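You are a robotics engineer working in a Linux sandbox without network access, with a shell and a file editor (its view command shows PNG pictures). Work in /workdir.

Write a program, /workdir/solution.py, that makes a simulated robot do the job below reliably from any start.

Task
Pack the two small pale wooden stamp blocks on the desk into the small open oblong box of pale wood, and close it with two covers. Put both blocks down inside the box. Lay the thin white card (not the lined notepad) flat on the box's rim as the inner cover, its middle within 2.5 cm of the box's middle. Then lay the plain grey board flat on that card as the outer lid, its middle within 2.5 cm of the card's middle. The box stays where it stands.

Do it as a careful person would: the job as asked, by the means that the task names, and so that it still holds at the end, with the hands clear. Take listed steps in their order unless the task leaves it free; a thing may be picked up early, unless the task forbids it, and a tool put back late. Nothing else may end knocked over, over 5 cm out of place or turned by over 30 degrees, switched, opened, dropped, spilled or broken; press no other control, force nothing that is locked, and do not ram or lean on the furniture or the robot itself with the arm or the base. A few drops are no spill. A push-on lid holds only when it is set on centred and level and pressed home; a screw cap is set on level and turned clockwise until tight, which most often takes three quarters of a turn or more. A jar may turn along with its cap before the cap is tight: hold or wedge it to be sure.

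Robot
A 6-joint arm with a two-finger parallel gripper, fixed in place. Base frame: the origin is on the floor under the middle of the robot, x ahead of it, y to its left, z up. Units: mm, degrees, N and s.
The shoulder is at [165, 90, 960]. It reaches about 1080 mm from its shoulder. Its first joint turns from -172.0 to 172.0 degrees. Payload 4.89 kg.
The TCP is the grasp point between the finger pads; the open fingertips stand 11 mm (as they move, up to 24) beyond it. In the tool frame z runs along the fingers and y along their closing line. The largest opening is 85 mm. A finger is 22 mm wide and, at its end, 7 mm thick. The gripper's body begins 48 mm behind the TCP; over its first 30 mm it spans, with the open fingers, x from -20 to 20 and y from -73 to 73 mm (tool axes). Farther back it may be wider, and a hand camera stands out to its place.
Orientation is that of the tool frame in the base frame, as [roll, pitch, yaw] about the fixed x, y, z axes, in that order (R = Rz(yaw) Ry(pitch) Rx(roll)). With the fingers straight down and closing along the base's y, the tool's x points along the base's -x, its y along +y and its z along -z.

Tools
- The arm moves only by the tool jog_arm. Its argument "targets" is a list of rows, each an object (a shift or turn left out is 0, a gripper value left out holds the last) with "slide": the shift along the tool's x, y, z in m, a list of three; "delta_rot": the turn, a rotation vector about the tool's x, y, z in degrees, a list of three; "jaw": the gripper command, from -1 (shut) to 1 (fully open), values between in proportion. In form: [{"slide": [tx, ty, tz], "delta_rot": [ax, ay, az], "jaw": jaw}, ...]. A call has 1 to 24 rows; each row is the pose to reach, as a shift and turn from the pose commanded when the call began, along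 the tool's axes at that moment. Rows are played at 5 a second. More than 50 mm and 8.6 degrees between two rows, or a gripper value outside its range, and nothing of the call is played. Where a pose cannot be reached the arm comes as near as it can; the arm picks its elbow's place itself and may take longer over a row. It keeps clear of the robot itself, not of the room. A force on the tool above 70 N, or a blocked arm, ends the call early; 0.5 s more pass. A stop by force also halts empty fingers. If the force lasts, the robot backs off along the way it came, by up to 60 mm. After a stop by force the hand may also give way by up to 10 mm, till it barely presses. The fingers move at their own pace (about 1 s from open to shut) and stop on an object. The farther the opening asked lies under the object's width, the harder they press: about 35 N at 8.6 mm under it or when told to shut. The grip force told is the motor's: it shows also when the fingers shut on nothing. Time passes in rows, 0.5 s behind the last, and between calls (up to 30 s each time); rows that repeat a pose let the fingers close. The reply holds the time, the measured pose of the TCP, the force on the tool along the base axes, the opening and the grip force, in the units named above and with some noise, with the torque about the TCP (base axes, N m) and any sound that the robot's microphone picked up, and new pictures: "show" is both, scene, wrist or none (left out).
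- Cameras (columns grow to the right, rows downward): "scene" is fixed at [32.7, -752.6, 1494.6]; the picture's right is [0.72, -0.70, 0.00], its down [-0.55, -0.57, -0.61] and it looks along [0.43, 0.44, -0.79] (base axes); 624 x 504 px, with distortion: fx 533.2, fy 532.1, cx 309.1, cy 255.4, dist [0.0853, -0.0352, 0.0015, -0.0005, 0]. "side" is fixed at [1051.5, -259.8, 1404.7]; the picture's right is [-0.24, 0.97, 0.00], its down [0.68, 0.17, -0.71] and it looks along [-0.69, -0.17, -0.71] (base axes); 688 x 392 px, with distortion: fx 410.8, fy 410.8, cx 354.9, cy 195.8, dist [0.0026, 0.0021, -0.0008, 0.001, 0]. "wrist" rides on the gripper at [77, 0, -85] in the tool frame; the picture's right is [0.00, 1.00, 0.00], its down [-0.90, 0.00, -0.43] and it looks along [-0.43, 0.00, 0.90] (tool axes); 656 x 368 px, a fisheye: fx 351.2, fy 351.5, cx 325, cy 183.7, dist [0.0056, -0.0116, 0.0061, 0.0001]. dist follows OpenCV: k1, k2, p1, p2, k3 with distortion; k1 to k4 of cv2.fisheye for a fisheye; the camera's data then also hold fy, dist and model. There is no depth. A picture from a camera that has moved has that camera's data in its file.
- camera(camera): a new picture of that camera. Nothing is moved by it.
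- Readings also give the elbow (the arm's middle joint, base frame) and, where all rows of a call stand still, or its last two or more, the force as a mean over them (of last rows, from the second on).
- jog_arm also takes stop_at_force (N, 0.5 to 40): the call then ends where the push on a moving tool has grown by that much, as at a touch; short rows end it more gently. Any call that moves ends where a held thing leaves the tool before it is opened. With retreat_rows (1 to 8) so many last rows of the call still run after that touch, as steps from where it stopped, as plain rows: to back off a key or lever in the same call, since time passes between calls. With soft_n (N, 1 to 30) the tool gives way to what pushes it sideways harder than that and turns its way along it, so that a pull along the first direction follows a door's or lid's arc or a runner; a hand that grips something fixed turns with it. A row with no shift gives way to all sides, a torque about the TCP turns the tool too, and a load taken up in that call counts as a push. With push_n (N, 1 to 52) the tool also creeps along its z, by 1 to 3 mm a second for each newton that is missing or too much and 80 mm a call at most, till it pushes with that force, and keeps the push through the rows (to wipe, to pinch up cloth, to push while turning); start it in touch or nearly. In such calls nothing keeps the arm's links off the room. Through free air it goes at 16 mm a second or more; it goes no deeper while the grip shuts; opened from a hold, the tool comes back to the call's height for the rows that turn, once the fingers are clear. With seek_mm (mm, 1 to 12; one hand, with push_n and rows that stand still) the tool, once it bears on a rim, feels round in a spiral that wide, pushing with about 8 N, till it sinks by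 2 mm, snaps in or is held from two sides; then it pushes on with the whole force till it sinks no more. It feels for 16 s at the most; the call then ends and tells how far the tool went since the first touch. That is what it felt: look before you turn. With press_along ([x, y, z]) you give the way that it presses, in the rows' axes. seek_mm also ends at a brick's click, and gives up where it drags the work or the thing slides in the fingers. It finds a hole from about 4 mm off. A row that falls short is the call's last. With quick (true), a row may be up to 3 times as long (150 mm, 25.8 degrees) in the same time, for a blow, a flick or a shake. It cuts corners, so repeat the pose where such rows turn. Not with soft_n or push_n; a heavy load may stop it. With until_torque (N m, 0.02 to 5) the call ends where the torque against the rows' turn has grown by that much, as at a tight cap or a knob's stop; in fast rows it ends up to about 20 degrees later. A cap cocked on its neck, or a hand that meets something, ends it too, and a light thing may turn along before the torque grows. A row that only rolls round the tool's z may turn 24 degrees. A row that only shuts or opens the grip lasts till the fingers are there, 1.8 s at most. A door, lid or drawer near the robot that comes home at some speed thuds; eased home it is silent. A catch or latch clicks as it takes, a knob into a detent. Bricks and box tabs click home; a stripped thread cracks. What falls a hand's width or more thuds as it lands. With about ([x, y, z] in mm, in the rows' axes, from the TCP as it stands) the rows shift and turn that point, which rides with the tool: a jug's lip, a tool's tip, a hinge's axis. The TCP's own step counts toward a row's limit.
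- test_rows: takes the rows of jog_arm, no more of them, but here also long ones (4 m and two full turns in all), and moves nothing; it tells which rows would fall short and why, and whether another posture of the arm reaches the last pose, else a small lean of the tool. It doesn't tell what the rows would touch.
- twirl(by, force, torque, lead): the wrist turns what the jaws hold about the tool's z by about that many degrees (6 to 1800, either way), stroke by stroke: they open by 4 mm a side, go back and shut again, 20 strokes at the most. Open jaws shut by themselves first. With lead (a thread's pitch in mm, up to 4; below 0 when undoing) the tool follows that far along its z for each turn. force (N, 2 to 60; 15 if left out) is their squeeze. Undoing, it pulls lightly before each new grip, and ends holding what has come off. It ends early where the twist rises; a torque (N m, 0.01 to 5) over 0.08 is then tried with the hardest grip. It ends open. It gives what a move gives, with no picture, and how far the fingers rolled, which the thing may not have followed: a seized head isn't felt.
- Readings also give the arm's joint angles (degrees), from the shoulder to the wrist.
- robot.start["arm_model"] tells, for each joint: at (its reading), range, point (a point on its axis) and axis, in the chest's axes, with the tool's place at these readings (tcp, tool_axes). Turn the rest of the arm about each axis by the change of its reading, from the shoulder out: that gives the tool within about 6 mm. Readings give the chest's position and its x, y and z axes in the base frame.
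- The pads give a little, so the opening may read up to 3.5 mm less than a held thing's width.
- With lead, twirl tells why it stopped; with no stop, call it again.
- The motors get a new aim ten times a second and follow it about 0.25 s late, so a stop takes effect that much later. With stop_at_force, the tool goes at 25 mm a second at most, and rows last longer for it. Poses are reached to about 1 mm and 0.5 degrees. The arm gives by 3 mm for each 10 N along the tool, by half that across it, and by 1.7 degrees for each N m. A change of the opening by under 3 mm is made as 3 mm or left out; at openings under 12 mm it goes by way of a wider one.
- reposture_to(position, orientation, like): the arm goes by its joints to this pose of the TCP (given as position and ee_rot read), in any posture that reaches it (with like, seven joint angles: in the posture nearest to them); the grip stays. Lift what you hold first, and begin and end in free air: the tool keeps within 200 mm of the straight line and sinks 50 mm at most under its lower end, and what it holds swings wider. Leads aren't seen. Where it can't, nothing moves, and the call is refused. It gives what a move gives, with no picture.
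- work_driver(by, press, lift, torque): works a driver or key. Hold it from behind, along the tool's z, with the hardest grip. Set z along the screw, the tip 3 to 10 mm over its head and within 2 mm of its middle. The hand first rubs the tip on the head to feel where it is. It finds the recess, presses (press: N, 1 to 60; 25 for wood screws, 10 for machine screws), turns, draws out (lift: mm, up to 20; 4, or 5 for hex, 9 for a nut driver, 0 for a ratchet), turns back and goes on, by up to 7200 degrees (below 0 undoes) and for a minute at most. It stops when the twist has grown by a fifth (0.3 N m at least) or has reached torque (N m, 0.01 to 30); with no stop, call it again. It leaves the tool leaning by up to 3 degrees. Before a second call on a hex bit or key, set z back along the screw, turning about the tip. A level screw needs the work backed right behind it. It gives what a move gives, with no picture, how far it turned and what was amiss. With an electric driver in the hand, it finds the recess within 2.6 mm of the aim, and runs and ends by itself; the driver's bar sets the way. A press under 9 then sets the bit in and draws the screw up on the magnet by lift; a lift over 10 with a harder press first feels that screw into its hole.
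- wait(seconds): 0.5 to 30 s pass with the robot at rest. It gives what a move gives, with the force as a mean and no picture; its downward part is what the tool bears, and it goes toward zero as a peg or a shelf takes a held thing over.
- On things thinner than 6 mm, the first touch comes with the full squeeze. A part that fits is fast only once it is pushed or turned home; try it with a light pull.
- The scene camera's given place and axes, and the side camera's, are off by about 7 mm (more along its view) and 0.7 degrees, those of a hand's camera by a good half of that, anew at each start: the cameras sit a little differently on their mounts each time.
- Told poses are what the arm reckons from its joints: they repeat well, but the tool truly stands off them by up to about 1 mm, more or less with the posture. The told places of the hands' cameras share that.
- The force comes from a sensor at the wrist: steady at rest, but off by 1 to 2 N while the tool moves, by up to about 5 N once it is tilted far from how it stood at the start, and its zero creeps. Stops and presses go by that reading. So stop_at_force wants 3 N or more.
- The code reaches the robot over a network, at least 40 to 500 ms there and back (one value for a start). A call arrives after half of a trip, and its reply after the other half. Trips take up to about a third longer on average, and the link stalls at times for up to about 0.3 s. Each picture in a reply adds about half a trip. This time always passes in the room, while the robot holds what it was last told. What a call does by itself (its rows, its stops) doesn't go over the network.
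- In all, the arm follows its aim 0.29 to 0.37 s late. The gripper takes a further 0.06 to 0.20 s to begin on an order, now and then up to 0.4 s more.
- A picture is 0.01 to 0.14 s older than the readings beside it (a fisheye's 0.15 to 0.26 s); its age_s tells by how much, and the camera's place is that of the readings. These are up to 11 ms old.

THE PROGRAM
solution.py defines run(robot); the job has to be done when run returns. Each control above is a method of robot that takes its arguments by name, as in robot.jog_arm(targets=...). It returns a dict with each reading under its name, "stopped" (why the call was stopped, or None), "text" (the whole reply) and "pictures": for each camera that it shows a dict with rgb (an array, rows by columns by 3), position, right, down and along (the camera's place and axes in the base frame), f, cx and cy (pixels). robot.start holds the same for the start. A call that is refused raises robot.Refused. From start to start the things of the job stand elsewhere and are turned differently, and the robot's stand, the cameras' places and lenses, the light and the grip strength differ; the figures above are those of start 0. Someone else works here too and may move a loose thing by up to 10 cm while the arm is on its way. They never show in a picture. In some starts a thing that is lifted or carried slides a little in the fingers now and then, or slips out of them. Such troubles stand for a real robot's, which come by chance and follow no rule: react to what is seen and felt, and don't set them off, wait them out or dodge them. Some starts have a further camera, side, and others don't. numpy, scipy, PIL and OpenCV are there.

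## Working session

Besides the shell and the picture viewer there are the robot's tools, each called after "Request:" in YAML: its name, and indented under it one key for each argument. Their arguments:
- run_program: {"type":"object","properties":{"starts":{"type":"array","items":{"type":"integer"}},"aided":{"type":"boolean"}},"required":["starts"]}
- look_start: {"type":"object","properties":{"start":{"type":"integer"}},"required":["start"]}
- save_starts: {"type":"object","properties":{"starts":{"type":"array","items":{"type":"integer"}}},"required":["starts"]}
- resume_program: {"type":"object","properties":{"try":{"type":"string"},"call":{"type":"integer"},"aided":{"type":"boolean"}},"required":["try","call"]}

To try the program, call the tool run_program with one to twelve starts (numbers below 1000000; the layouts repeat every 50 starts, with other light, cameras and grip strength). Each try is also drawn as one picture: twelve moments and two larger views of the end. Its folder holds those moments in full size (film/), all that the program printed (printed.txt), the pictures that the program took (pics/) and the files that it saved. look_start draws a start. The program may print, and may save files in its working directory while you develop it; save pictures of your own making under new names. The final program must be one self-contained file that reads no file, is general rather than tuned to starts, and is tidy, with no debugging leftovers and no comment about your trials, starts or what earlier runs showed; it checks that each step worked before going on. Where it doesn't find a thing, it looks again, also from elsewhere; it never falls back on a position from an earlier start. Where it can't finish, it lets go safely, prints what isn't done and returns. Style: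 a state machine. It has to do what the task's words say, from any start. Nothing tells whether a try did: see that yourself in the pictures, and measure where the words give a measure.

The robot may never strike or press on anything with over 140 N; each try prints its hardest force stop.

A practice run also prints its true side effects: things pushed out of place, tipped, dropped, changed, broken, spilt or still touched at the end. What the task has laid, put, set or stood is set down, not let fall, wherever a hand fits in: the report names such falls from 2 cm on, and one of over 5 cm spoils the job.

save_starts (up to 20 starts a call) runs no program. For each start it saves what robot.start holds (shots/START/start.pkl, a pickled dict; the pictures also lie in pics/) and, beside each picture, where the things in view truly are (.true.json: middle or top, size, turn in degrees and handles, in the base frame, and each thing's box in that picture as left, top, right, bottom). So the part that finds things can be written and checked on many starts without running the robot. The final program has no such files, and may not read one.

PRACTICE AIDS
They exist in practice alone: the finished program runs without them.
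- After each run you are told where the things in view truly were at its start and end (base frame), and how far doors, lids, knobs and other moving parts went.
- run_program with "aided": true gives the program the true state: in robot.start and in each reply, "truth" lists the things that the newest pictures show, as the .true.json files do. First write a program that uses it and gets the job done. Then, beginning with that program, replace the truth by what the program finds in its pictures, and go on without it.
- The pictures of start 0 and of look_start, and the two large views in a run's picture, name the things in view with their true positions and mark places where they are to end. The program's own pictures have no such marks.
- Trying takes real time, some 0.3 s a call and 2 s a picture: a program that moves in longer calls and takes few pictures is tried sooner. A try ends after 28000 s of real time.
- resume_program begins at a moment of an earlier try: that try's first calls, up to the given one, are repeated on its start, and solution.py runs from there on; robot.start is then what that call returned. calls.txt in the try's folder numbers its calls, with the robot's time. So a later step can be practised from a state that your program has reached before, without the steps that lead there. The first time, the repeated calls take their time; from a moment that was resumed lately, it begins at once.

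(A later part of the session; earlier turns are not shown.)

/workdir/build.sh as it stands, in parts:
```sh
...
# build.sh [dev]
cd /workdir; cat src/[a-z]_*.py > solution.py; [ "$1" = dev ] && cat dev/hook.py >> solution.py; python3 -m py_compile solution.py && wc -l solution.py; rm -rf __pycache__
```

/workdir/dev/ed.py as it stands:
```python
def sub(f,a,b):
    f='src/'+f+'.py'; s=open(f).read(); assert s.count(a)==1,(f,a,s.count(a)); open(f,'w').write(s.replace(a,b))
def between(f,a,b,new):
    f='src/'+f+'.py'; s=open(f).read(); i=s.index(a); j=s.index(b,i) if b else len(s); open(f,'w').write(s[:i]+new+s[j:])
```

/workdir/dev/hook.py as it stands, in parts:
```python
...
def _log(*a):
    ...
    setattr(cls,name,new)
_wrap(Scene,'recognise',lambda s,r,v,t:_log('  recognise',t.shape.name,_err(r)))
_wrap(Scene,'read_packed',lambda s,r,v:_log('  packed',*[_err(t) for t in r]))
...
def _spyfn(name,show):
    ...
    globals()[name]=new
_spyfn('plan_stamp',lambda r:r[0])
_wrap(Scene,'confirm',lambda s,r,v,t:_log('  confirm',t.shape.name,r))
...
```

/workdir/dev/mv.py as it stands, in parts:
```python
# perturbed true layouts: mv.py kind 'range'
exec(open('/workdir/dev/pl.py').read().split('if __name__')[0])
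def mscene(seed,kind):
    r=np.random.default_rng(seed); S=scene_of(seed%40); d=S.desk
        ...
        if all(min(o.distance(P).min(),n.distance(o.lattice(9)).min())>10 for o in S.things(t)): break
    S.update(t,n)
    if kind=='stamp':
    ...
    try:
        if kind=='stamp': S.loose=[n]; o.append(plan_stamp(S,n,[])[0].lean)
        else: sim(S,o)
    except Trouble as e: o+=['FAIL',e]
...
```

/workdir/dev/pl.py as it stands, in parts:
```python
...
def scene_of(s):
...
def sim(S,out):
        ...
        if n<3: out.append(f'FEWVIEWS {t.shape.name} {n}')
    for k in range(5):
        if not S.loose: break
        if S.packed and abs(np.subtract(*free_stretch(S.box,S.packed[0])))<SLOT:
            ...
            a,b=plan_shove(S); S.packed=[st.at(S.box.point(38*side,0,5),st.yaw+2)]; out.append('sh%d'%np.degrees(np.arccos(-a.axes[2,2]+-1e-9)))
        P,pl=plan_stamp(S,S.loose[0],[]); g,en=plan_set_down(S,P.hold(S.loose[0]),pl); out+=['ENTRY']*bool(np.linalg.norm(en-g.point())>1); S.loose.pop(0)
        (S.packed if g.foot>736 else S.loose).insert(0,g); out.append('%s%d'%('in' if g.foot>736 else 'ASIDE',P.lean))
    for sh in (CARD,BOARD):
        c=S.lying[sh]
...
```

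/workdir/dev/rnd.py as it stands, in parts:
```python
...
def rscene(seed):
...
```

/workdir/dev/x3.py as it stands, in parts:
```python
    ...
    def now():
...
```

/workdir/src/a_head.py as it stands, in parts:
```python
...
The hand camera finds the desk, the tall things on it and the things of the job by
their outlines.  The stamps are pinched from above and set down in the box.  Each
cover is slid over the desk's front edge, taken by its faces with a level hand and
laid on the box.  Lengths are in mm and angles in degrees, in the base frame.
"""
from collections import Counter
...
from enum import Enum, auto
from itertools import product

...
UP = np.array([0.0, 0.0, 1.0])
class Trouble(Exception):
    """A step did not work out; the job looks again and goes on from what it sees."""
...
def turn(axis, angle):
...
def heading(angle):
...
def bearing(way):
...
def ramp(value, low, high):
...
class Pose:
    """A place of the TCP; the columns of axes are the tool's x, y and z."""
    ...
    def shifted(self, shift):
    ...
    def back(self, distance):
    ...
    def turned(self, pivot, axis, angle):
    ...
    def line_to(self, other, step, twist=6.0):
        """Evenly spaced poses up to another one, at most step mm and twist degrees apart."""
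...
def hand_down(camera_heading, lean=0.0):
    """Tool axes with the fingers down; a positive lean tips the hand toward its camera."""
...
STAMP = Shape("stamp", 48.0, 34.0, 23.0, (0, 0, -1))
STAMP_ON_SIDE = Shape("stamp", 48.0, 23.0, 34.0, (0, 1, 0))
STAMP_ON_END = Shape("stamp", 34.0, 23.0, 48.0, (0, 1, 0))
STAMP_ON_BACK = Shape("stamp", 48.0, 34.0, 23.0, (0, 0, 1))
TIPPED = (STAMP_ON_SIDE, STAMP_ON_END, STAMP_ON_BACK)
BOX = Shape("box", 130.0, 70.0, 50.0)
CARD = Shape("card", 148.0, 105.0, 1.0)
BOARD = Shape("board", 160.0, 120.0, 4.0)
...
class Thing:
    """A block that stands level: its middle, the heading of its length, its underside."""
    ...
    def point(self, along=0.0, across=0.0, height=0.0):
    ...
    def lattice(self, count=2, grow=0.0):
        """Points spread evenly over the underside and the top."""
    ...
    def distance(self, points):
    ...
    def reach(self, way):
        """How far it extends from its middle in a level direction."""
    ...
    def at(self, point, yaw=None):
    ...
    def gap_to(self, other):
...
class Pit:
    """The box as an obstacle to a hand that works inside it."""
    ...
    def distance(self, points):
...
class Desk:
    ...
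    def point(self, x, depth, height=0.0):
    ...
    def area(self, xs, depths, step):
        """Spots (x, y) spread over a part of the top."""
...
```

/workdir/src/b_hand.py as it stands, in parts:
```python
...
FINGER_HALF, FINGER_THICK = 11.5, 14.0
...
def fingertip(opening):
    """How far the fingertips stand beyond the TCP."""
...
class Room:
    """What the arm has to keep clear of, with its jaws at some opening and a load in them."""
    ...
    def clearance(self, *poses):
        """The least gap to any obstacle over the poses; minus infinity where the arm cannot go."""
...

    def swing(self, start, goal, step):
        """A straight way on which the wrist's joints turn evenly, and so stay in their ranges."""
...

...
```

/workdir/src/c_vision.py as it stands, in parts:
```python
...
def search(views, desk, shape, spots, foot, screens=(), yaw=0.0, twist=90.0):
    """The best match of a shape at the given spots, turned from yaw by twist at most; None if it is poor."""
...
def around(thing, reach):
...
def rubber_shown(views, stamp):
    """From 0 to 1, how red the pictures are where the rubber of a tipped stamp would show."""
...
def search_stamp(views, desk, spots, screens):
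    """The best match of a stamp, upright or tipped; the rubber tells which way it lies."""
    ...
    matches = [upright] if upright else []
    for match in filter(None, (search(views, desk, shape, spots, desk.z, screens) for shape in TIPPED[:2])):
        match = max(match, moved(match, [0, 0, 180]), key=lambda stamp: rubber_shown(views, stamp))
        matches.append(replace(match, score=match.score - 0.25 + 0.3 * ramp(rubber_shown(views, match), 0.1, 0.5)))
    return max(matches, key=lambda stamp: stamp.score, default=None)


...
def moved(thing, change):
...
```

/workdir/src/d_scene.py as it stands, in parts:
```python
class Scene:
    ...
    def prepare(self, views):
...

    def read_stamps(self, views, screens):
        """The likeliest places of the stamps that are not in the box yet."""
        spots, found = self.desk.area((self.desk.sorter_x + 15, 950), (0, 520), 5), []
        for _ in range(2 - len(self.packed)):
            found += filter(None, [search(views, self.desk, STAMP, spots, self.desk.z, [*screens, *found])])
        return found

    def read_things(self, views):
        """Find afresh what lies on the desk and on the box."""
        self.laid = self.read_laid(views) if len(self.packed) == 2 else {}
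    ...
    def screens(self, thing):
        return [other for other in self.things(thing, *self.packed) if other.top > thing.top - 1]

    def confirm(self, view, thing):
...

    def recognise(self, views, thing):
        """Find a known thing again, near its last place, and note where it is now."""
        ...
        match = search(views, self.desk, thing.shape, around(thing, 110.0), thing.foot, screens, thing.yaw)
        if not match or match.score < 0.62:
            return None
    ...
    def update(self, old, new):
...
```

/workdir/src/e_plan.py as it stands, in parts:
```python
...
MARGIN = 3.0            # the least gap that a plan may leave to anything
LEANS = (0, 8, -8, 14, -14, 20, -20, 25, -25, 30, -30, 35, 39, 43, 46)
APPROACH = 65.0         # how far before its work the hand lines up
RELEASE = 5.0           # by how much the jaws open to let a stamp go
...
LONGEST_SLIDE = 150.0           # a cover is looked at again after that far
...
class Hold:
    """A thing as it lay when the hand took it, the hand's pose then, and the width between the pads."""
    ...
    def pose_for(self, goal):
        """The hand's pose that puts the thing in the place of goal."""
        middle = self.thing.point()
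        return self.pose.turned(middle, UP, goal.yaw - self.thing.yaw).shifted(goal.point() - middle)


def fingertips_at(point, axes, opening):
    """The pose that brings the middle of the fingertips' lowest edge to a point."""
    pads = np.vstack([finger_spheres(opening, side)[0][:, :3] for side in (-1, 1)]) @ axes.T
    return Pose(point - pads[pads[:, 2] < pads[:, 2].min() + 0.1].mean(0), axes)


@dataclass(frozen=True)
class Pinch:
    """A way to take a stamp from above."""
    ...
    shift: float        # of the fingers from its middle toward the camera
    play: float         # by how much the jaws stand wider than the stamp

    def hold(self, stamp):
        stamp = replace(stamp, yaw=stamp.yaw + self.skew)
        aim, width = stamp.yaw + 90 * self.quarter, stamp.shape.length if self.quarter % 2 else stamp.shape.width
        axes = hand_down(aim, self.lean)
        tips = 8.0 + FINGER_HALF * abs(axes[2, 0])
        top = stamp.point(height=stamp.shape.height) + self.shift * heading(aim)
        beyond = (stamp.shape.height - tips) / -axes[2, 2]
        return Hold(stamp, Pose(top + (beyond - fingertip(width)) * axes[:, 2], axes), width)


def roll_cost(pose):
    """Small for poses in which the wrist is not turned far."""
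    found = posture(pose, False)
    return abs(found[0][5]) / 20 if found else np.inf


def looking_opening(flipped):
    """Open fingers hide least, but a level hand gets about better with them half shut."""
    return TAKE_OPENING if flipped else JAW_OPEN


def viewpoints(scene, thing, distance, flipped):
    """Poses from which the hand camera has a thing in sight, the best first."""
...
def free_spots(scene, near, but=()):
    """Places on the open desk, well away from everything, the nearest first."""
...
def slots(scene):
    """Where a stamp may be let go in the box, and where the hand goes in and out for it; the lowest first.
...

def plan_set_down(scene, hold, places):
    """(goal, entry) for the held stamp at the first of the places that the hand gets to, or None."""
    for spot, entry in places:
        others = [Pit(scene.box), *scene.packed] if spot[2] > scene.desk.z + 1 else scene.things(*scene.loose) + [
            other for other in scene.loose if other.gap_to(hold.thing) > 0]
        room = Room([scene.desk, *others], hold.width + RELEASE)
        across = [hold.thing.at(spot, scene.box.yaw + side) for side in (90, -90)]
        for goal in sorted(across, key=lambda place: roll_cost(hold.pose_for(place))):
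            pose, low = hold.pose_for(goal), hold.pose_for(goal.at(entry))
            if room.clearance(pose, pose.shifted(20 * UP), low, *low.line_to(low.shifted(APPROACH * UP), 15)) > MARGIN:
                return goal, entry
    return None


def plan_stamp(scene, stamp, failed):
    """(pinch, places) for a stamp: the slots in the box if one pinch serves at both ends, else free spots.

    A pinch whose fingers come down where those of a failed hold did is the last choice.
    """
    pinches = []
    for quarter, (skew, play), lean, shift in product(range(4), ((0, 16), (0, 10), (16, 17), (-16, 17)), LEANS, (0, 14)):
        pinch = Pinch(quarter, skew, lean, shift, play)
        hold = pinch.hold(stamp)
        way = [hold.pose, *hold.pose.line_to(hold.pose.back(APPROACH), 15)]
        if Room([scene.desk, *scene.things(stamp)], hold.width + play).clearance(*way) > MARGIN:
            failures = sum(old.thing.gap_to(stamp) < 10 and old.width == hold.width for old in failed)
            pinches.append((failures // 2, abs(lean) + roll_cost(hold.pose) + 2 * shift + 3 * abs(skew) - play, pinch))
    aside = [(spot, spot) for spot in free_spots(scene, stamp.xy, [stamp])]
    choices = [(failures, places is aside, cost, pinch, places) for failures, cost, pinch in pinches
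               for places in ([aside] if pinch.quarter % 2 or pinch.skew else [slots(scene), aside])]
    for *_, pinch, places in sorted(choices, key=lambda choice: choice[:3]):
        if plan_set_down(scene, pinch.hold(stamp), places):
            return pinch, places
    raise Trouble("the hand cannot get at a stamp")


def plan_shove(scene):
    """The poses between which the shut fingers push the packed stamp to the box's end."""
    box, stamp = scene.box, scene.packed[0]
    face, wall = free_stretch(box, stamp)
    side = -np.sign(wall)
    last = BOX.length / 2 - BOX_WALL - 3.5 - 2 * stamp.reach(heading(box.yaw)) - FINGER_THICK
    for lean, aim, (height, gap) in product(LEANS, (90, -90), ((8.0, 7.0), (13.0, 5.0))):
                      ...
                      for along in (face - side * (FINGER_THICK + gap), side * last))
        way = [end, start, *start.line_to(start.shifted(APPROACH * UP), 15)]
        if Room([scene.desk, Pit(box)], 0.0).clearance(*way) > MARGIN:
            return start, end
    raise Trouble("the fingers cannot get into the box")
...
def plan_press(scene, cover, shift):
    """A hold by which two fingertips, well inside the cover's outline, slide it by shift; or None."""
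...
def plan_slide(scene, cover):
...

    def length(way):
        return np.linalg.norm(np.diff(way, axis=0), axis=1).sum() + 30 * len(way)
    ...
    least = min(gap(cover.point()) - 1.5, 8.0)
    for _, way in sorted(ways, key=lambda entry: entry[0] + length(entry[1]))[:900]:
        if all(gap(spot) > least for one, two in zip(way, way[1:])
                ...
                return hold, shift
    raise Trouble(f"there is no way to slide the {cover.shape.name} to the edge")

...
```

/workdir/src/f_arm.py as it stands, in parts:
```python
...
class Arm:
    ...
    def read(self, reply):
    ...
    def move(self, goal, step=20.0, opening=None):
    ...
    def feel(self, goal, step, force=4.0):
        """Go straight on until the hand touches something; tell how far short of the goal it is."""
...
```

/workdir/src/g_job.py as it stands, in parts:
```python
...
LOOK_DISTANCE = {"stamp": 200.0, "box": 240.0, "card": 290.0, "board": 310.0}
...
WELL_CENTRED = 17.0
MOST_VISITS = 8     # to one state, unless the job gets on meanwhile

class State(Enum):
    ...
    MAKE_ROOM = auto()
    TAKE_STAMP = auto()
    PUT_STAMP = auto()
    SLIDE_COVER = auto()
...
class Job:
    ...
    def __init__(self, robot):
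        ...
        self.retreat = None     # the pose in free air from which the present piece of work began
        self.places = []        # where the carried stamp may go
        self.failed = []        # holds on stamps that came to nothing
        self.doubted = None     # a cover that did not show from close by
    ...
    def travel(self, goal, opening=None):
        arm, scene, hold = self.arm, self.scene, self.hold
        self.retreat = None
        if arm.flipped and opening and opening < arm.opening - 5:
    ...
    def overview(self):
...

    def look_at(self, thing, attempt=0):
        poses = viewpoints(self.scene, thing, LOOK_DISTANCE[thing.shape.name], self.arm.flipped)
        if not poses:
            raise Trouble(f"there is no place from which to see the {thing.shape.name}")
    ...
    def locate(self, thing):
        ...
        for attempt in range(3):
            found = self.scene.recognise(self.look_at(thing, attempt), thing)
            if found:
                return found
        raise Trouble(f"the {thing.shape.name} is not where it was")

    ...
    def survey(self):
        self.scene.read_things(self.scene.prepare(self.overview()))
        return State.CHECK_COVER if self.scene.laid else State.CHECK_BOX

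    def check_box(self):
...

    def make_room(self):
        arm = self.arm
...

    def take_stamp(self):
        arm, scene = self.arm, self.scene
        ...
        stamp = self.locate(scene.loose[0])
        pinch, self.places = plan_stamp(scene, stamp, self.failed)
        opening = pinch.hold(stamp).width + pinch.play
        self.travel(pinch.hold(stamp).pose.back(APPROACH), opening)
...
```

```bash
cd /workdir; cat > /tmp/e1.py <<'E'
exec(open('dev/ed.py').read())
between('d_scene','    def read_stamps','    def read_things','''    def read_stamps(self, views, screens):
        """The likeliest places of the stamps that are not in the box yet."""
        spots, found = self.desk.area((self.desk.sorter_x + 15, 950), (0, 380), 5), []
        for _ in range(2 - len(self.packed)):
            matches = (search_stamp(views, self.desk, spots, [*screens, *found, *more]) for more in (self.phantoms, []))
            found += islice(filter(None, matches), 1)
        return found

''')
sub('a_head','from itertools import product','from itertools import islice, product')
sub('d_scene','''in the box

    def things''','''in the box
        self.phantoms = []          # where a stamp was sought from close by in vain

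    def things''')
sub('d_scene','''        return [other for other in self.things(thing, *self.packed) if other.top > thing.top - 1]
''','''        """What may hide a thing, or be taken for it."""
        return [other for other in self.things(thing, *self.packed) if other.top > thing.top - 1 or other in self.loose]
''')
between('d_scene','    def recognise','        if not match or','''    def recognise(self, views, thing, any_side_up=False):
        """Find a known thing again, near its last place, and note where it is now."""
        screens, spots = self.screens(thing), around(thing, 110.0)
        if any_side_up:
            match = search_stamp(views, self.desk, spots, screens)
        else:
            match = search(views, self.desk, thing.shape, spots, thing.foot, screens, thing.yaw)
''')
sub('a_head','''TIPPED = (STAMP_ON_SIDE, STAMP_ON_END, STAMP_ON_BACK)
''','')
sub('c_vision','''    for match in filter(None, (search(views, desk, shape, spots, desk.z, screens) for shape in TIPPED[:2])):
        match = max(match, moved(match, [0, 0, 180]), key=lambda stamp: rubber_shown(views, stamp))
        matches.append(replace(match, score=match.score - 0.25 + 0.3 * ramp(rubber_shown(views, match), 0.1, 0.5)))
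''','''    for shape in (STAMP_ON_SIDE, STAMP_ON_END):
        match = search(views, desk, shape, spots, desk.z, screens)
        if match:
            match = max(match, moved(match, [0, 0, 180]), key=lambda stamp: rubber_shown(views, stamp))
            doubt = 0.3 * (1 - ramp(rubber_shown(views, match), 0.1, 0.5))
            matches.append(replace(match, score=match.score + 0.05 - doubt))
''')
sub('e_plan','''        return self.pose.turned(middle, UP, goal.yaw - self.thing.yaw).shifted(goal.point() - middle)
''','''        return self.pose.turned(middle, UP, goal.yaw - self.thing.yaw).shifted(goal.point() - middle)

    def tumbled(self):
        """The hold on a tipped stamp after a quarter turn that brings its rubber nearer to the desk."""
        old = self.thing
        new = replace(old, shape=STAMP_ON_SIDE if old.shape is STAMP_ON_BACK else STAMP,
                      yaw=old.yaw + (90 if old.shape is STAMP_ON_END else 0))
        pose = self.pose.turned(old.point(height=old.shape.height / 2), heading(old.yaw), -90)
        return Hold(new, pose.shifted((new.top - old.top) / 2 * UP), self.width)
''')
between('e_plan','    play: float  ','def roll_cost','''    play: float         # by how much the jaws stand wider than the stamp
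    tumble: bool = False    # whether the hand swings over with it, to right it

    def hold(self, stamp):
        stamp = replace(stamp, yaw=stamp.yaw + self.skew)
        aim, width = stamp.yaw + 90 * self.quarter, stamp.shape.length if self.quarter % 2 else stamp.shape.width
        axes = hand_down(aim, self.lean)
        if self.tumble:
            tips = stamp.point(height=stamp.shape.height / 2) - 1.5 * axes[:, 2]
        else:
            beyond = (stamp.shape.height - 8.0 - FINGER_HALF * abs(axes[2, 0])) / -axes[2, 2]
            tips = stamp.point(height=stamp.shape.height) + self.shift * heading(aim) + beyond * axes[:, 2]
        return Hold(stamp, Pose(tips - fingertip(width) * axes[:, 2], axes), width)

    def carried(self, hold):
        return hold.tumbled() if self.tumble else hold


PINCHES = [Pinch(quarter, skew, lean, shift, play) for quarter, (skew, play), lean, shift
           in product(range(4), ((0, 16), (0, 10), (16, 17), (-16, 17)), LEANS, (0, 14))]
TUMBLES = [Pinch(quarter, 0, lean, 0, 16, True) for quarter, lean in ((3, 45), (1, -45), (3, 36), (1, -54))]


''')
between('e_plan','def plan_set_down','def plan_shove','''def plan_set_down(scene, hold, places):
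    """(goal, entry) for the held stamp at the first of the places that the hand gets to, or None."""
    for spot, entry in places:
        if spot[2] > scene.desk.z + 1:
            others, yaws = [Pit(scene.box), *scene.packed], (90, -90)
        else:
            others, yaws = [thing for thing in scene.things() if thing.gap_to(hold.thing) > 0], (90, -90, 0, 180)
        room = Room([scene.desk, *others], hold.width + RELEASE)
        goals = [hold.thing.at(spot, scene.box.yaw + yaw) for yaw in yaws]
        for goal in sorted(goals[:2], key=lambda place: roll_cost(hold.pose_for(place))) + goals[2:]:
            pose, low = hold.pose_for(goal), hold.pose_for(goal.at(entry))
            if room.clearance(pose, pose.shifted(20 * UP), low, *low.line_to(low.shifted(APPROACH * UP), 15)) > MARGIN:
                return goal, entry
    return None


def open_pinches(scene, stamp, others):
    """The pinches for which there is room round a stamp."""
    found, rooms = [], {}
    for pinch in PINCHES + ([] if stamp.shape is STAMP else TUMBLES):
        hold = pinch.hold(stamp)
        opening = hold.width + pinch.play
        if opening not in rooms:
            rooms[opening] = Room([scene.desk, *others], opening)
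        if rooms[opening].allows(MARGIN, hold.pose, hold.pose.back(APPROACH)):
            found.append(pinch)
    return found


def plan_stamp(scene, stamp, failed):
    """(pinch, places) for a stamp, or None: the slots in the box if one pinch serves at both ends, else free spots.

    A tipped stamp is righted first.  A pinch whose fingers come down where those of
    two failed holds did is the last choice.
    """
    aside, choices = [(spot, spot) for spot in free_spots(scene, stamp.xy, [stamp])], []
    for pinch in open_pinches(scene, stamp, scene.things(stamp)):
        hold = pinch.hold(stamp)
        failures = sum(old.thing.gap_to(stamp) < 10 and old.width == hold.width for old in failed)
        cost = abs(pinch.lean) + roll_cost(hold.pose) + 2 * pinch.shift + 3 * abs(pinch.skew) - pinch.play
        choices.append((failures // 2, not pinch.tumble, cost, pinch, aside))
        if stamp.shape is STAMP and not pinch.quarter % 2 and not pinch.skew:
            choices.append((failures // 2, False, cost, pinch, slots(scene)))
    for *_, pinch, places in sorted(choices, key=lambda choice: choice[:3]):
        if plan_set_down(scene, pinch.carried(pinch.hold(stamp)), places):
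            return pinch, places
    return None


def plan_nudge(scene, stamp):
    """The poses between which the shut fingers push a stamp to where it can be pinched."""
    desk, others, pushes = scene.desk, scene.things(stamp), []
    beside, behind = Room([desk, *others, stamp], 0.0), Room([desk, *others], 0.0)
    hands = [turn(heading(toward + 90), lean) @ hand_down(toward + roll) for lean, roll, toward
             in product((0, 20, 35, 45, 55, 63), (0, 45, -45, 90, -90), range(0, 360, 30))]

    def gap(shift):
        rim = stamp.at(stamp.point() + shift).lattice(5)
        return min(desk.distance(rim + 20 * UP).min(), *(other.distance(rim).min() for other in others))

    for way, length in product(map(heading, range(0, 360, 30)), (35.0, 60.0)):
        if min(gap(part * way) for part in np.linspace(5, length, 8)) < min(gap(0 * way) - 1, 5):
            continue
        for axes, before in product(hands, (18.0, 30.0)):
            start = fingertips_at(stamp.point(height=6.0) - (stamp.reach(way) + before) * way, axes, 0.0)
            end = start.shifted((length + before - 12.0) * way)
            if beside.allows(MARGIN, start, start.back(APPROACH)) and behind.allows(MARGIN, start, end):
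                pushes.append((len(open_pinches(scene, stamp.at(stamp.point() + length * way), others)), start, end))
                break
    if not pushes:
        raise Trouble("the hand cannot get at a stamp")
    return max(pushes, key=lambda push: push[0])[1:]


''')
sub('b_hand','''    def swing(self''','''    def allows(self, margin, start, goal):
        """Whether the straight way between two poses leaves that margin."""
        return self.clearance(start) > margin and all(self.clearance(pose) > margin for pose in start.line_to(goal, 15))

    def swing(self''')
sub('e_plan','''        way = [end, start, *start.line_to(start.shifted(APPROACH * UP), 15)]
        if Room([scene.desk, Pit(box)], 0.0).clearance(*way) > MARGIN:
''','''        if room.clearance(end) > MARGIN and room.allows(MARGIN, start, start.shifted(APPROACH * UP)):
''')
sub('e_plan','''    side = -np.sign(wall)
''','''    side, room = -np.sign(wall), Room([scene.desk, Pit(box)], 0.0)
''')
sub('e_plan','''            if room.clearance(pose, pose.shifted(20 * UP), low, *low.line_to(low.shifted(APPROACH * UP), 15)) > MARGIN:
''','''            if room.allows(MARGIN, pose, pose.shifted(20 * UP)) and room.allows(MARGIN, low, low.shifted(APPROACH * UP)):
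''')
between('e_plan','    for _, way in sorted(ways','    raise Trouble(f"there is no way','''    ways = (way for _, way in sorted(ways, key=lambda entry: entry[0] + length(entry[1]))[:900])
    for way in islice(filter(is_free, ways), 30):
        shift = way[1] - way[0]
        shift /= np.ceil(np.linalg.norm(shift) / LONGEST_SLIDE + 1e-6)
        hold = plan_press(scene, cover, shift)
        if hold:
            return hold, shift
''')
sub('e_plan','''    def length(way):''','''    def is_free(way):
        return all(gap(spot) > least for one, two in zip(way, way[1:])
                   for spot in np.linspace(one, two, int(np.linalg.norm(two - one) / 12) + 2))

    def length(way):''')
# job
sub('g_job','    TAKE_STAMP = auto()\n','    NUDGE_STAMP = auto()\n    TAKE_STAMP = auto()\n')
sub('g_job','MOST_VISITS = 8     #','MOST_VISITS = 10    #')
sub('g_job','''        self.places = []        # where the carried stamp may go
''','''        self.pinch, self.places = None, []      # how the carried stamp was taken, and where it may go
''')
sub('g_job','''            found = self.scene.recognise(self.look_at(thing, attempt), thing)
            if found:
                return found
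''','''            found = self.scene.recognise(self.look_at(thing, attempt), thing, thing in self.scene.loose)
            if found:
                return found
        if thing in self.scene.loose:
            self.scene.phantoms.append(thing)
''')
between('g_job','    def make_room','    def take_stamp','''    def push(self, above, start, end):
        """Bring the shut fingers down beside a stamp, and push it along."""
        arm = self.arm
        self.travel(above, 0.0)
        if arm.feel(start, 4.0) > 3.0:
            raise Trouble("the fingers met something on their way down")
        arm.feel(end, 2.5)
        arm.move(start, 10.0)
        arm.move(above)

    def make_room(self):
        start, end = plan_shove(self.scene)
        self.push(start.shifted(APPROACH * UP), start, end)
        return State.CHECK_BOX

    def nudge_stamp(self):
        start, end = plan_nudge(self.scene, self.scene.loose[0])
        self.push(start.back(APPROACH), start, end)
        return State.TAKE_STAMP

''')
sub('g_job','''        pinch, self.places = plan_stamp(scene, stamp, self.failed)
''','''        plan = plan_stamp(scene, stamp, self.failed)
        if not plan:
            return State.NUDGE_STAMP
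        self.pinch, self.places = pinch, _ = plan
''')
sub('g_job','''        arm, scene, hold = self.arm, self.scene, self.hold
        goal, entry = plan_set_down''','''        arm, scene, hold = self.arm, self.scene, self.pinch.carried(self.hold)
        goal, entry = plan_set_down''')
sub('g_job','''        self.scene.read_things(self.scene.prepare(self.overview()))
        return State.CHECK_COVER if self.scene.laid else State.CHECK_BOX
''','''        """Look over the whole desk again, and each time from one more new side."""
        scene = self.scene
        views = scene.prepare(self.overview()) + self.look_at(scene.box, self.visits[State.SURVEY], 330.0)
        scene.read_things(views)
        return State.CHECK_COVER if scene.laid else State.CHECK_BOX
''')
sub('g_job','''    def look_at(self, thing, attempt=0):
        poses = viewpoints(self.scene, thing, LOOK_DISTANCE[thing.shape.name], self.arm.flipped)
''','''    def look_at(self, thing, attempt=0, distance=None):
        poses = viewpoints(self.scene, thing, distance or LOOK_DISTANCE[thing.shape.name], self.arm.flipped)
''')
s=open('dev/hook.py').read()
s=s.replace("lambda s,r,v,t:_log('  recognise'","lambda s,r,v,t,*a:_log('  recognise'").replace("_spyfn('plan_stamp',lambda r:r[0])","_spyfn('plan_stamp',lambda r:r and r[0])").replace("s='%s@(","s=str(t.shape.rubber and t.shape is not STAMP and (t.shape.height,) or '')+'%s@(")
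open('dev/hook.py','w').write(s)
s=open('dev/pl.py').read()
s=s.replace("        P,pl=plan_stamp(S,S.loose[0],[]); g,en=plan_set_down(S,P.hold(S.loose[0]),pl);","""        r=plan_stamp(S,S.loose[0],[])
        if not r:
            a,b=plan_nudge(S,S.loose[0]); w=b.place-a.place; L=np.linalg.norm(w); S.loose[0]=S.loose[0].at(S.loose[0].point()+w/L*(35 if L<55 else 60)); out.append('NUDGE%d/%d/%d'%(np.degrees(np.arccos(-a.axes[2,2]-1e-9)),bearing(w),L)); continue
        P,pl=r; out+=['TUMBLE']*P.tumble; g,en=plan_set_down(S,P.carried(P.hold(S.loose[0])),pl);""").replace("for k in range(5):\n        if not S.loose: break","for k in range(9):\n        if not S.loose: break").replace("    for sh in (CARD,BOARD):","    if S.loose: raise Trouble('LOOP')\n    if os.environ.get('ST'): return\n    for sh in (CARD,BOARD):")
open('dev/pl.py','w').write(s)
s=open('dev/mv.py').read()
s=s.replace("if kind=='stamp': S.loose=[n]; o.append(plan_stamp(S,n,[])[0].lean)\n        else: sim(S,o)","sim(S,o)").replace("    S.update(t,n)","    if os.environ.get('TIP'): n=replace(n,shape=[STAMP_ON_SIDE,STAMP_ON_END,STAMP_ON_BACK][seed%3],yaw=r.uniform(0,360))\n    S.update(t,n)")
open('dev/mv.py','w').write(s)
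E
python3 /tmp/e1.py; cat > /tmp/t.py <<'E'
exec(open('/workdir/dev/pl.py').read().split('if __name__')[0])
S=scene_of(15); S.loose=[Thing(STAMP,627,-599,3,735.)]; o=[]; t0=time.time(); os.environ['ST']='1'; sim(S,o); print(o,time.time()-t0)
E
(python3 /tmp/t.py; ST=1 python3 dev/mv.py stamp '[143,358,398]') > v/m0.txt 2>&1 & ST=1 TIP=1 timeout 500 python3 dev/mv.py stamp 'range(0,60)' > v/m1.txt 2>&1; wait; cat v/m0.txt; cut -d' ' -f1-12 v/m1.txt | sed 's/rel.*//' | paste - - | column -t -s$'\t'
```

```text
Traceback (most recent call last):
  File "/tmp/t.py", line 2, in <module>
    S=scene_of(15); S.loose=[Thing(STAMP,627,-599,3,735.)]; o=[]; t0=time.time(); os.environ['ST']='1'; sim(S,o); print(o,time.time()-t0)
                                                                                                        ~~~^^^^^
  File "<string>", line 19, in sim
  File "<string>", line 1132, in plan_nudge
Trouble: the hand cannot get at a stamp
143 in14 sh14 FAIL the hand cannot get at a stamp 5s rel shade [-25.  31.] yaw 96 rel box [-67. -94.] depth 202
358 in8 sh8 NUDGE45/0/41 FAIL the hand cannot get at a stamp 8s rel shade [-33.  67.] yaw 88 rel box [-24. -74.] depth 166
398 in8 sh8 NUDGE55/-90/78 ASIDE43 in8 10s rel shade [-33.  -2.] yaw 93 rel box [ -24. -143.] depth 235bash: column: command not found
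```

```bash
cd /workdir; sed 's/rel.*//' v/m1.txt | paste - - - | cut -c1-200; cat > /tmp/t.py <<'E'
exec(open('/workdir/dev/mv.py').read().split('if __name__')[0])
S=scene_of(15); S.loose=[Thing(STAMP,627,-599,3,735.)]; S2,n=mscene(143,'stamp'); S2.loose=[n]
import cv2
im=np.full((500,1000,3),255,np.uint8)
for k,S in enumerate((S,S2)):
    t=S.loose[0]; f=lambda p:(int(250+500*k+(p[0]-t.x)*1.3),int(250-(p[1]-t.y)*1.3))
    for u in S.things(): cv2.polylines(im,[np.array([f(p) for p in u.lattice()[::2][[0,1,3,2]]])],True,(0,0,255) if u is t else (0,0,0))
    cv2.circle(im,f(S.desk.shade),int(90*1.3),(255,0,0)); cv2.circle(im,f(S.desk.foot),int(70*1.3),(0,150,0))
cv2.imwrite('v/a.png',im)
E
python3 /tmp/t.py
```

```text
0 in0 sh0 TUMBLE ASIDE45 in0 3s 	1 in0 sh0 ASIDE0 ASIDE0 ASIDE0 ASIDE0 ASIDE0 ASIDE0 ASIDE0 ASIDE0 FAIL LOOP 9s 	2 in20 sh20 TUMBLE ASIDE36 ASIDE0 ASIDE0 ASIDE0 ASIDE0 ASIDE0 ASIDE0 ASIDE0 FAIL LOOP 9
3 ASIDE35 in8 sh8 ASIDE0 TUMBLE ASIDE36 in8 5s 	4 in20 sh20 TUMBLE ASIDE36 in14 4s 	5 in0 sh0 ASIDE0 TUMBLE ASIDE36 ASIDE0 ASIDE0 ASIDE0 ASIDE0 ASIDE0 ASIDE0 FAIL LOOP 10s 
6 in14 sh25 TUMBLE ASIDE36 in-20 4s 	7 in20 sh20 ASIDE0 TUMBLE ASIDE36 in20 5s 	8 ASIDE14 in20 sh20 TUMBLE ASIDE36 ASIDE0 ASIDE0 ASIDE0 ASIDE0 ASIDE0 ASIDE0 FAIL LOOP 10s 
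9 ENTRY in-14 sh8 ASIDE0 ASIDE0 ASIDE0 ASIDE0 ASIDE0 ASIDE0 ASIDE0 ASIDE0 FAIL LOOP 9s 	10 in0 sh0 TUMBLE ASIDE36 in0 3s 	11 in20 sh14 TUMBLE ASIDE36 ASIDE0 ASIDE0 ASIDE0 ASIDE0 ASIDE0 ASIDE0 ASIDE0 F
12 in14 sh8 TUMBLE ASIDE36 in8 4s 	13 in25 sh8 ASIDE0 ASIDE0 ASIDE0 ASIDE0 ASIDE0 ASIDE0 ASIDE0 ASIDE0 FAIL LOOP 9s 	14 in8 sh8 TUMBLE ASIDE36 TUMBLE ASIDE36 in8 5s 
15 ASIDE39 in14 sh14 ASIDE0 ASIDE0 ASIDE0 ASIDE0 ASIDE0 ASIDE0 ASIDE0 FAIL LOOP 10s 	16 in14 sh14 ASIDE0 ASIDE0 ASIDE0 ASIDE0 ASIDE0 ASIDE0 ASIDE0 ASIDE0 FAIL LOOP 11s 	17 in14 sh14 TUMBLE ASIDE36 ASI
18 in20 sh8 ASIDE0 TUMBLE ASIDE36 in0 4s 	19 in8 sh8 TUMBLE ASIDE36 in0 3s 	20 in25 sh14 TUMBLE ASIDE36 ASIDE0 ASIDE0 ASIDE0 ASIDE0 ASIDE0 ASIDE0 ASIDE0 FAIL LOOP 9s 
21 ENTRY in14 sh14 ASIDE0 ASIDE0 ASIDE0 ASIDE0 ASIDE0 ASIDE0 ASIDE0 ASIDE0 FAIL LOOP 10s 	22 ASIDE14 ENTRY in-25 sh20 TUMBLE ASIDE36 in-25 5s 	23 in14 sh14 TUMBLE ASIDE36 ASIDE0 ASIDE0 ASIDE0 ASIDE0 A
24 in14 sh14 TUMBLE ASIDE36 in8 4s 	25 in30 sh20 TUMBLE ASIDE36 in14 4s 	26 in8 sh8 TUMBLE ASIDE36 ASIDE0 ASIDE0 ASIDE0 ASIDE0 ASIDE0 ASIDE0 ASIDE0 FAIL LOOP 10s 
27 in0 sh8 TUMBLE ASIDE36 in0 3s 	28 in8 sh8 TUMBLE ASIDE36 in0 4s 	29 in-8 sh14 ASIDE0 ASIDE0 ASIDE0 ASIDE0 ASIDE0 ASIDE0 ASIDE0 ASIDE0 FAIL LOOP 9s 
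30 in0 sh0 TUMBLE ASIDE36 in0 3s 	31 ASIDE43 in8 sh8 ASIDE0 ASIDE0 ASIDE0 ASIDE0 ASIDE0 ASIDE0 ASIDE0 FAIL LOOP 8s 	32 in14 sh0 TUMBLE ASIDE36 ASIDE0 ASIDE0 ASIDE0 ASIDE0 ASIDE0 ASIDE0 ASIDE0 FAIL LOO
33 in8 sh8 ASIDE0 ASIDE0 ASIDE0 ASIDE0 ASIDE0 ASIDE0 ASIDE0 ASIDE0 FAIL LOOP 9s 	34 in0 sh8 TUMBLE ASIDE36 in-8 4s 	35 in0 sh0 ASIDE0 ASIDE0 ASIDE0 ASIDE0 ASIDE0 ASIDE0 ASIDE0 ASIDE0 FAIL LOOP 11s 
36 in0 sh0 TUMBLE ASIDE36 in0 3s 	37 ASIDE46 in8 sh14 ASIDE8 TUMBLE ASIDE36 in-8 4s 	38 ASIDE35 in8 sh8 TUMBLE ASIDE36 ASIDE0 ASIDE0 ASIDE0 ASIDE0 ASIDE0 ASIDE0 FAIL LOOP 9s 
39 in8 sh8 ASIDE0 ASIDE0 ASIDE0 ASIDE0 ASIDE0 ASIDE0 ASIDE0 ASIDE0 FAIL LOOP 10s 	40 in0 sh0 TUMBLE ASIDE45 in0 3s 	41 in0 sh0 ASIDE0 TUMBLE ASIDE36 TUMBLE ASIDE36 in0 6s 
42 in20 sh20 ASIDE14 TUMBLE ASIDE36 in20 4s 	43 ASIDE35 in8 sh8 TUMBLE ASIDE36 in8 4s 	44 in20 sh20 TUMBLE ASIDE36 TUMBLE ASIDE36 in14 5s 
45 in0 sh0 TUMBLE ASIDE36 in0 4s 	46 in-14 sh25 ASIDE0 TUMBLE ASIDE36 in-20 4s 	47 in20 sh20 ASIDE0 TUMBLE ASIDE36 ASIDE0 ASIDE0 ASIDE0 ASIDE0 ASIDE0 ASIDE0 FAIL LOOP 10s 
48 in20 sh20 ASIDE46 ASIDE0 ASIDE0 ASIDE0 ASIDE0 ASIDE0 ASIDE0 ASIDE0 FAIL LOOP 10s 	49 ENTRY in-14 sh8 TUMBLE ASIDE36 in-14 4s 	50 in0 sh0 TUMBLE ASIDE36 ASIDE0 ASIDE0 ASIDE0 ASIDE0 ASIDE0 ASIDE0 ASI
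51 in20 sh14 TUMBLE ASIDE36 in8 3s 	52 in14 sh8 TUMBLE ASIDE36 in8 4s 	53 in25 sh8 TUMBLE ASIDE36 ASIDE0 ASIDE0 ASIDE0 ASIDE0 ASIDE0 ASIDE0 ASIDE0 FAIL LOOP 9s 
54 in8 sh8 ASIDE39 ASIDE0 ASIDE0 ASIDE0 ASIDE0 ASIDE0 ASIDE0 ASIDE0 FAIL LOOP 9s 	55 ASIDE39 in14 sh14 ASIDE0 ASIDE0 ASIDE0 ASIDE0 ASIDE0 ASIDE0 ASIDE0 FAIL LOOP 9s 	56 in14 sh14 TUMBLE ASIDE36 ASIDE0
57 in14 sh14 TUMBLE ASIDE36 in14 4s 	58 in20 sh8 TUMBLE ASIDE36 in0 3s 	59 in8 sh8 TUMBLE ASIDE36 TUMBLE ASIDE36 in0 4s Traceback (most recent call last):
  File "/tmp/t.py", line 1, in <module>
    exec(open('/workdir/dev/mv.py').read().split('if __name__')[0])
    ~~~~^^^^^^^^^^^^^^^^^^^^^^^^^^^^^^^^^^^^^^^^^^^^^^^^^^^^^^^^^^^
  File "<string>", line 2
    exec(open('/workdir/dev/pl.py').read().split('
                                                 ^
SyntaxError: unterminated string literal (detected at line 2)
```

View /workdir/v/a.png

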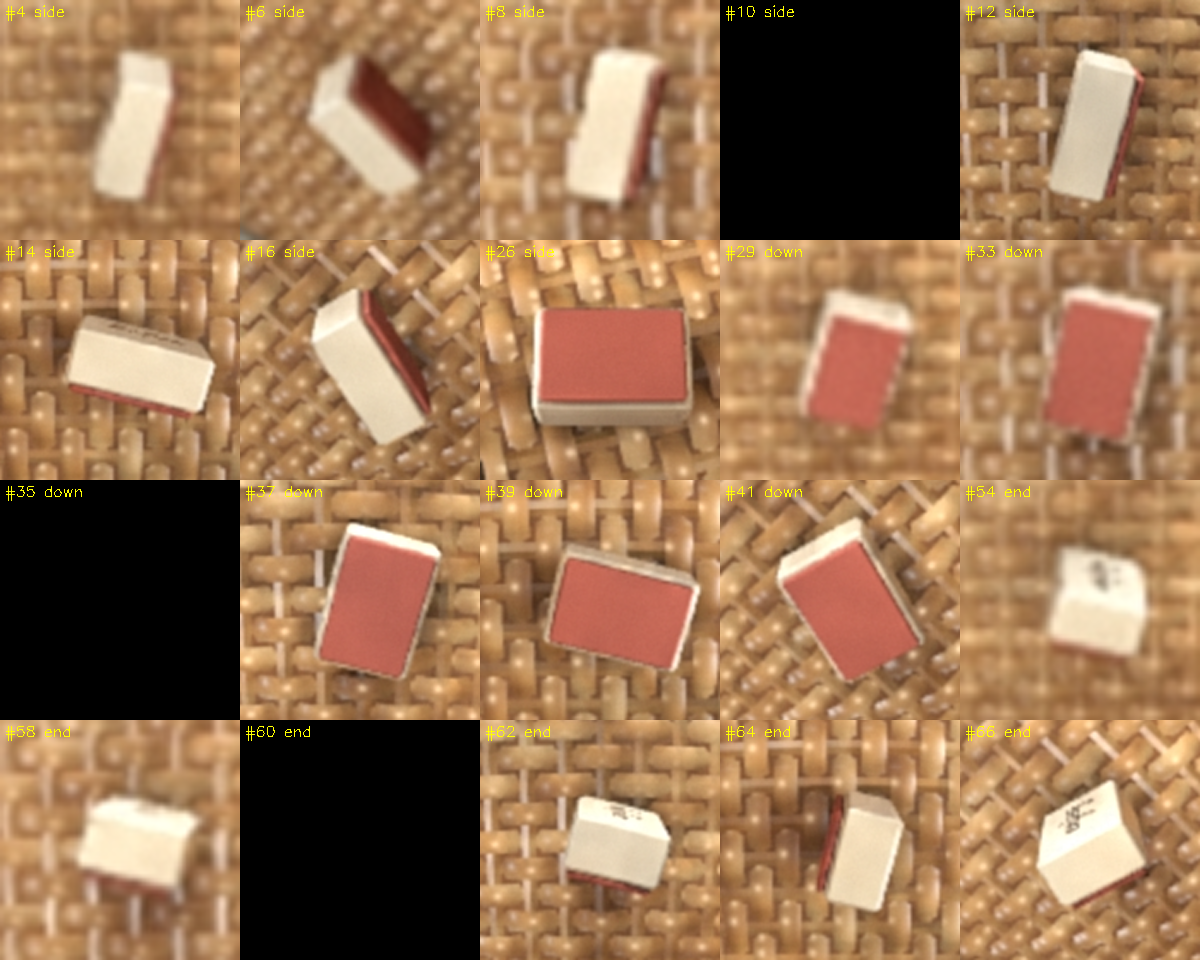

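```bash
cd /workdir; cat > /tmp/e1.py <<'E'
exec(open('dev/ed.py').read())
between('e_plan','def plan_set_down','def plan_stamp','''def open_pinches(desk, stamp, others, pinches, margin=MARGIN):
    """Those of the pinches for which there is room round a stamp."""
    found, rooms = [], {}
    for pinch in pinches:
        hold = pinch.hold(stamp)
        opening = hold.width + pinch.play
        if opening not in rooms:
            rooms[opening] = Room([desk, *others], opening)
        if rooms[opening].allows(margin, hold.pose, hold.pose.back(APPROACH)):
            found.append(pinch)
    return found


def plan_set_down(scene, hold, places):
    """(goal, entry) for the held stamp at the first of the places that the hand gets to, or None.

    A stamp that is still tipped goes where it can be righted.
    """
    for spot, entry in places:
        if spot[2] > scene.desk.z + 1:
            others, yaws = [Pit(scene.box), *scene.packed], (90, -90)
        else:
            others, yaws = [thing for thing in scene.things() if thing.gap_to(hold.thing) > 0], (90, -90, 0, 180)
        room = Room([scene.desk, *others], hold.width + RELEASE)
        goals = [hold.thing.at(spot, scene.box.yaw + yaw) for yaw in yaws]
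        for goal in sorted(goals[:2], key=lambda place: roll_cost(hold.pose_for(place))) + goals[2:]:
            pose, low = hold.pose_for(goal), hold.pose_for(goal.at(entry))
            if (room.allows(MARGIN, pose, pose.shifted(20 * UP)) and room.allows(MARGIN, low, low.shifted(APPROACH * UP))
                    and (goal.shape is STAMP or len(open_pinches(scene.desk, goal, others, TUMBLES)) > 1)):
                return goal, entry
    return None


''')
sub('e_plan','def open_pinches(desk, stamp, others, pinches, margin=MARGIN):','def open_pinches(desk, stamp, others, pinches):')
sub('e_plan','rooms[opening].allows(margin,','rooms[opening].allows(MARGIN,')
sub('e_plan','''    for pinch in open_pinches(scene, stamp, scene.things(stamp)):
''','''    for pinch in open_pinches(scene.desk, stamp, scene.things(stamp), PINCHES + TUMBLES * (stamp.shape is not STAMP)):
''')
sub('e_plan','len(open_pinches(scene, stamp.at(stamp.point() + length * way), others))','len(open_pinches(desk, stamp.at(stamp.point() + length * way), others, PINCHES))')
for f in ('mv','rnd'):
    s=open(f'dev/{f}.py').read().replace(".split('if __name__')[0]",".split('if __na'+'me__')[0]"); open(f'dev/{f}.py','w').write(s)
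E
python3 /tmp/e1.py; python3 /tmp/t.py; (ST=1 TIP=1 python3 dev/mv.py stamp 'range(0,40)' > v/m0.txt 2>&1 & ST=1 TIP=1 python3 dev/mv.py stamp 'range(40,80)' > v/m1.txt 2>&1; wait); grep -c . v/m0.txt v/m1.txt; grep -h FAIL v/m0.txt v/m1.txt; cat v/m0.txt v/m1.txt | awk '{print gsub(/ASIDE/,"")}' | sort | uniq -c
```

```text
v/m0.txt:40
v/m1.txt:40
56 in14 sh14 ASIDE0 ASIDE0 ASIDE0 ASIDE0 ASIDE0 ASIDE0 ASIDE0 ASIDE0 FAIL LOOP 13s rel shade [-137.   55.] yaw 196 rel box [-120.  -77.] depth 178
     28 1
     33 2
     17 3
      1 4
      1 8
```

View /workdir/v/a.png

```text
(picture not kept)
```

```bash
cd /workdir; cat > /tmp/t.py <<'E'
exec(open('/workdir/dev/mv.py').read().split('if __name__')[0])
exec(open('/workdir/dev/rnd.py').read().split('if __name__')[0])
C=[]
S=scene_of(15); S.loose=[Thing(STAMP,627,-599,3,735.)]; C.append((S,S.loose[0]))
for k in (143,358,398): S,n=mscene(k,'stamp'); C.append((S,n))
for l in open('v/r0.txt'):
    if 'cannot get at' in l:
        S=rscene(int(l.split()[0])); C.append((S,min(S.loose,key=lambda t:np.linalg.norm(t.xy-S.desk.shade))))
for S,t in C:
    res=[]
    for q,skew in [(q,s) for q in range(4) for s in ((0,14,-14,28,-28) if q%2==0 else (0,12,-12))]:
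        st=replace(t,yaw=t.yaw+skew); aim=st.yaw+90*q; w=48 if q%2 else 34; half=17 if q%2 else 24
        if heading(aim)@(np.append(t.xy-S.desk.shade,0))<-20: continue
        op=(w+23*abs(np.sin(np.radians(skew))))/np.cos(np.radians(skew))+(8 if not skew else 6); R=Room([S.desk,*S.things(t)],op)
        for lean,hz,off in product((35,40,44,48,52,56),(12,15,18),(0,half-17,half-11)):
            a=hand_down(aim,lean); P=Pose(st.point(height=hz)+off*heading(aim)-fingertip(w)*a[:,2],a)
            res.append((round(R.clearance(P,P.back(20),P.back(65)),1),q,skew,lean,hz,off))
    res.sort(reverse=True); print((t.xy-S.desk.shade).round(),round(t.yaw),[tuple(map(float,r)) for r in res[:2]],'| skew0',[tuple(map(float,r)) for r in res if r[2]==0][:1])
E
python3 /tmp/t.py
```

```text
[-9. 45.] 3 [(4.6, 2.0, -14.0, 48.0, 12.0, 13.0), (3.3, 2.0, 0.0, 52.0, 18.0, 13.0)] | skew0 [(3.3, 2.0, 0.0, 52.0, 18.0, 13.0)]
[-25.  31.] 96 [(5.1, 1.0, -12.0, 48.0, 12.0, 6.0), (2.9, 1.0, -12.0, 48.0, 15.0, 6.0)] | skew0 [(2.2, 1.0, 0.0, 52.0, 18.0, 0.0)]
[-33.  67.] 88 [(-6.1, 0.0, 14.0, 35.0, 18.0, 7.0), (-6.1, 0.0, 14.0, 35.0, 18.0, 0.0)] | skew0 [(-6.7, 0.0, 0.0, 35.0, 18.0, 7.0)]
[-33.  -2.] 93 [(5.5, 1.0, 0.0, 48.0, 15.0, 6.0), (5.1, 1.0, 12.0, 48.0, 12.0, 6.0)] | skew0 [(5.5, 1.0, 0.0, 48.0, 15.0, 6.0)]
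[-71.  68.] 175 [(0.3, 0.0, 28.0, 35.0, 18.0, 13.0), (-1.5, 0.0, 28.0, 35.0, 18.0, 7.0)] | skew0 [(-5.8, 0.0, 0.0, 35.0, 18.0, 0.0)]
[-38.  20.] 102 [(6.2, 1.0, -12.0, 48.0, 18.0, 6.0), (6.0, 1.0, 0.0, 48.0, 15.0, 6.0)] | skew0 [(6.0, 1.0, 0.0, 48.0, 15.0, 6.0)]
[-37.  -4.] 64 [(8.8, 2.0, -28.0, 48.0, 15.0, 13.0), (8.0, 2.0, -28.0, 48.0, 18.0, 13.0)] | skew0 [(-7.0, 0.0, 0.0, 56.0, 18.0, 7.0)]
[-50.  55.] 169 [(3.0, 0.0, 28.0, 52.0, 18.0, 13.0), (2.8, 0.0, 28.0, 48.0, 18.0, 13.0)] | skew0 [(-1.5, 3.0, 0.0, 40.0, 18.0, 0.0)]
[-30.  14.] 162 [(8.0, 0.0, 0.0, 48.0, 18.0, 13.0), (7.6, 0.0, 14.0, 48.0, 15.0, 13.0)] | skew0 [(8.0, 0.0, 0.0, 48.0, 18.0, 13.0)]
```

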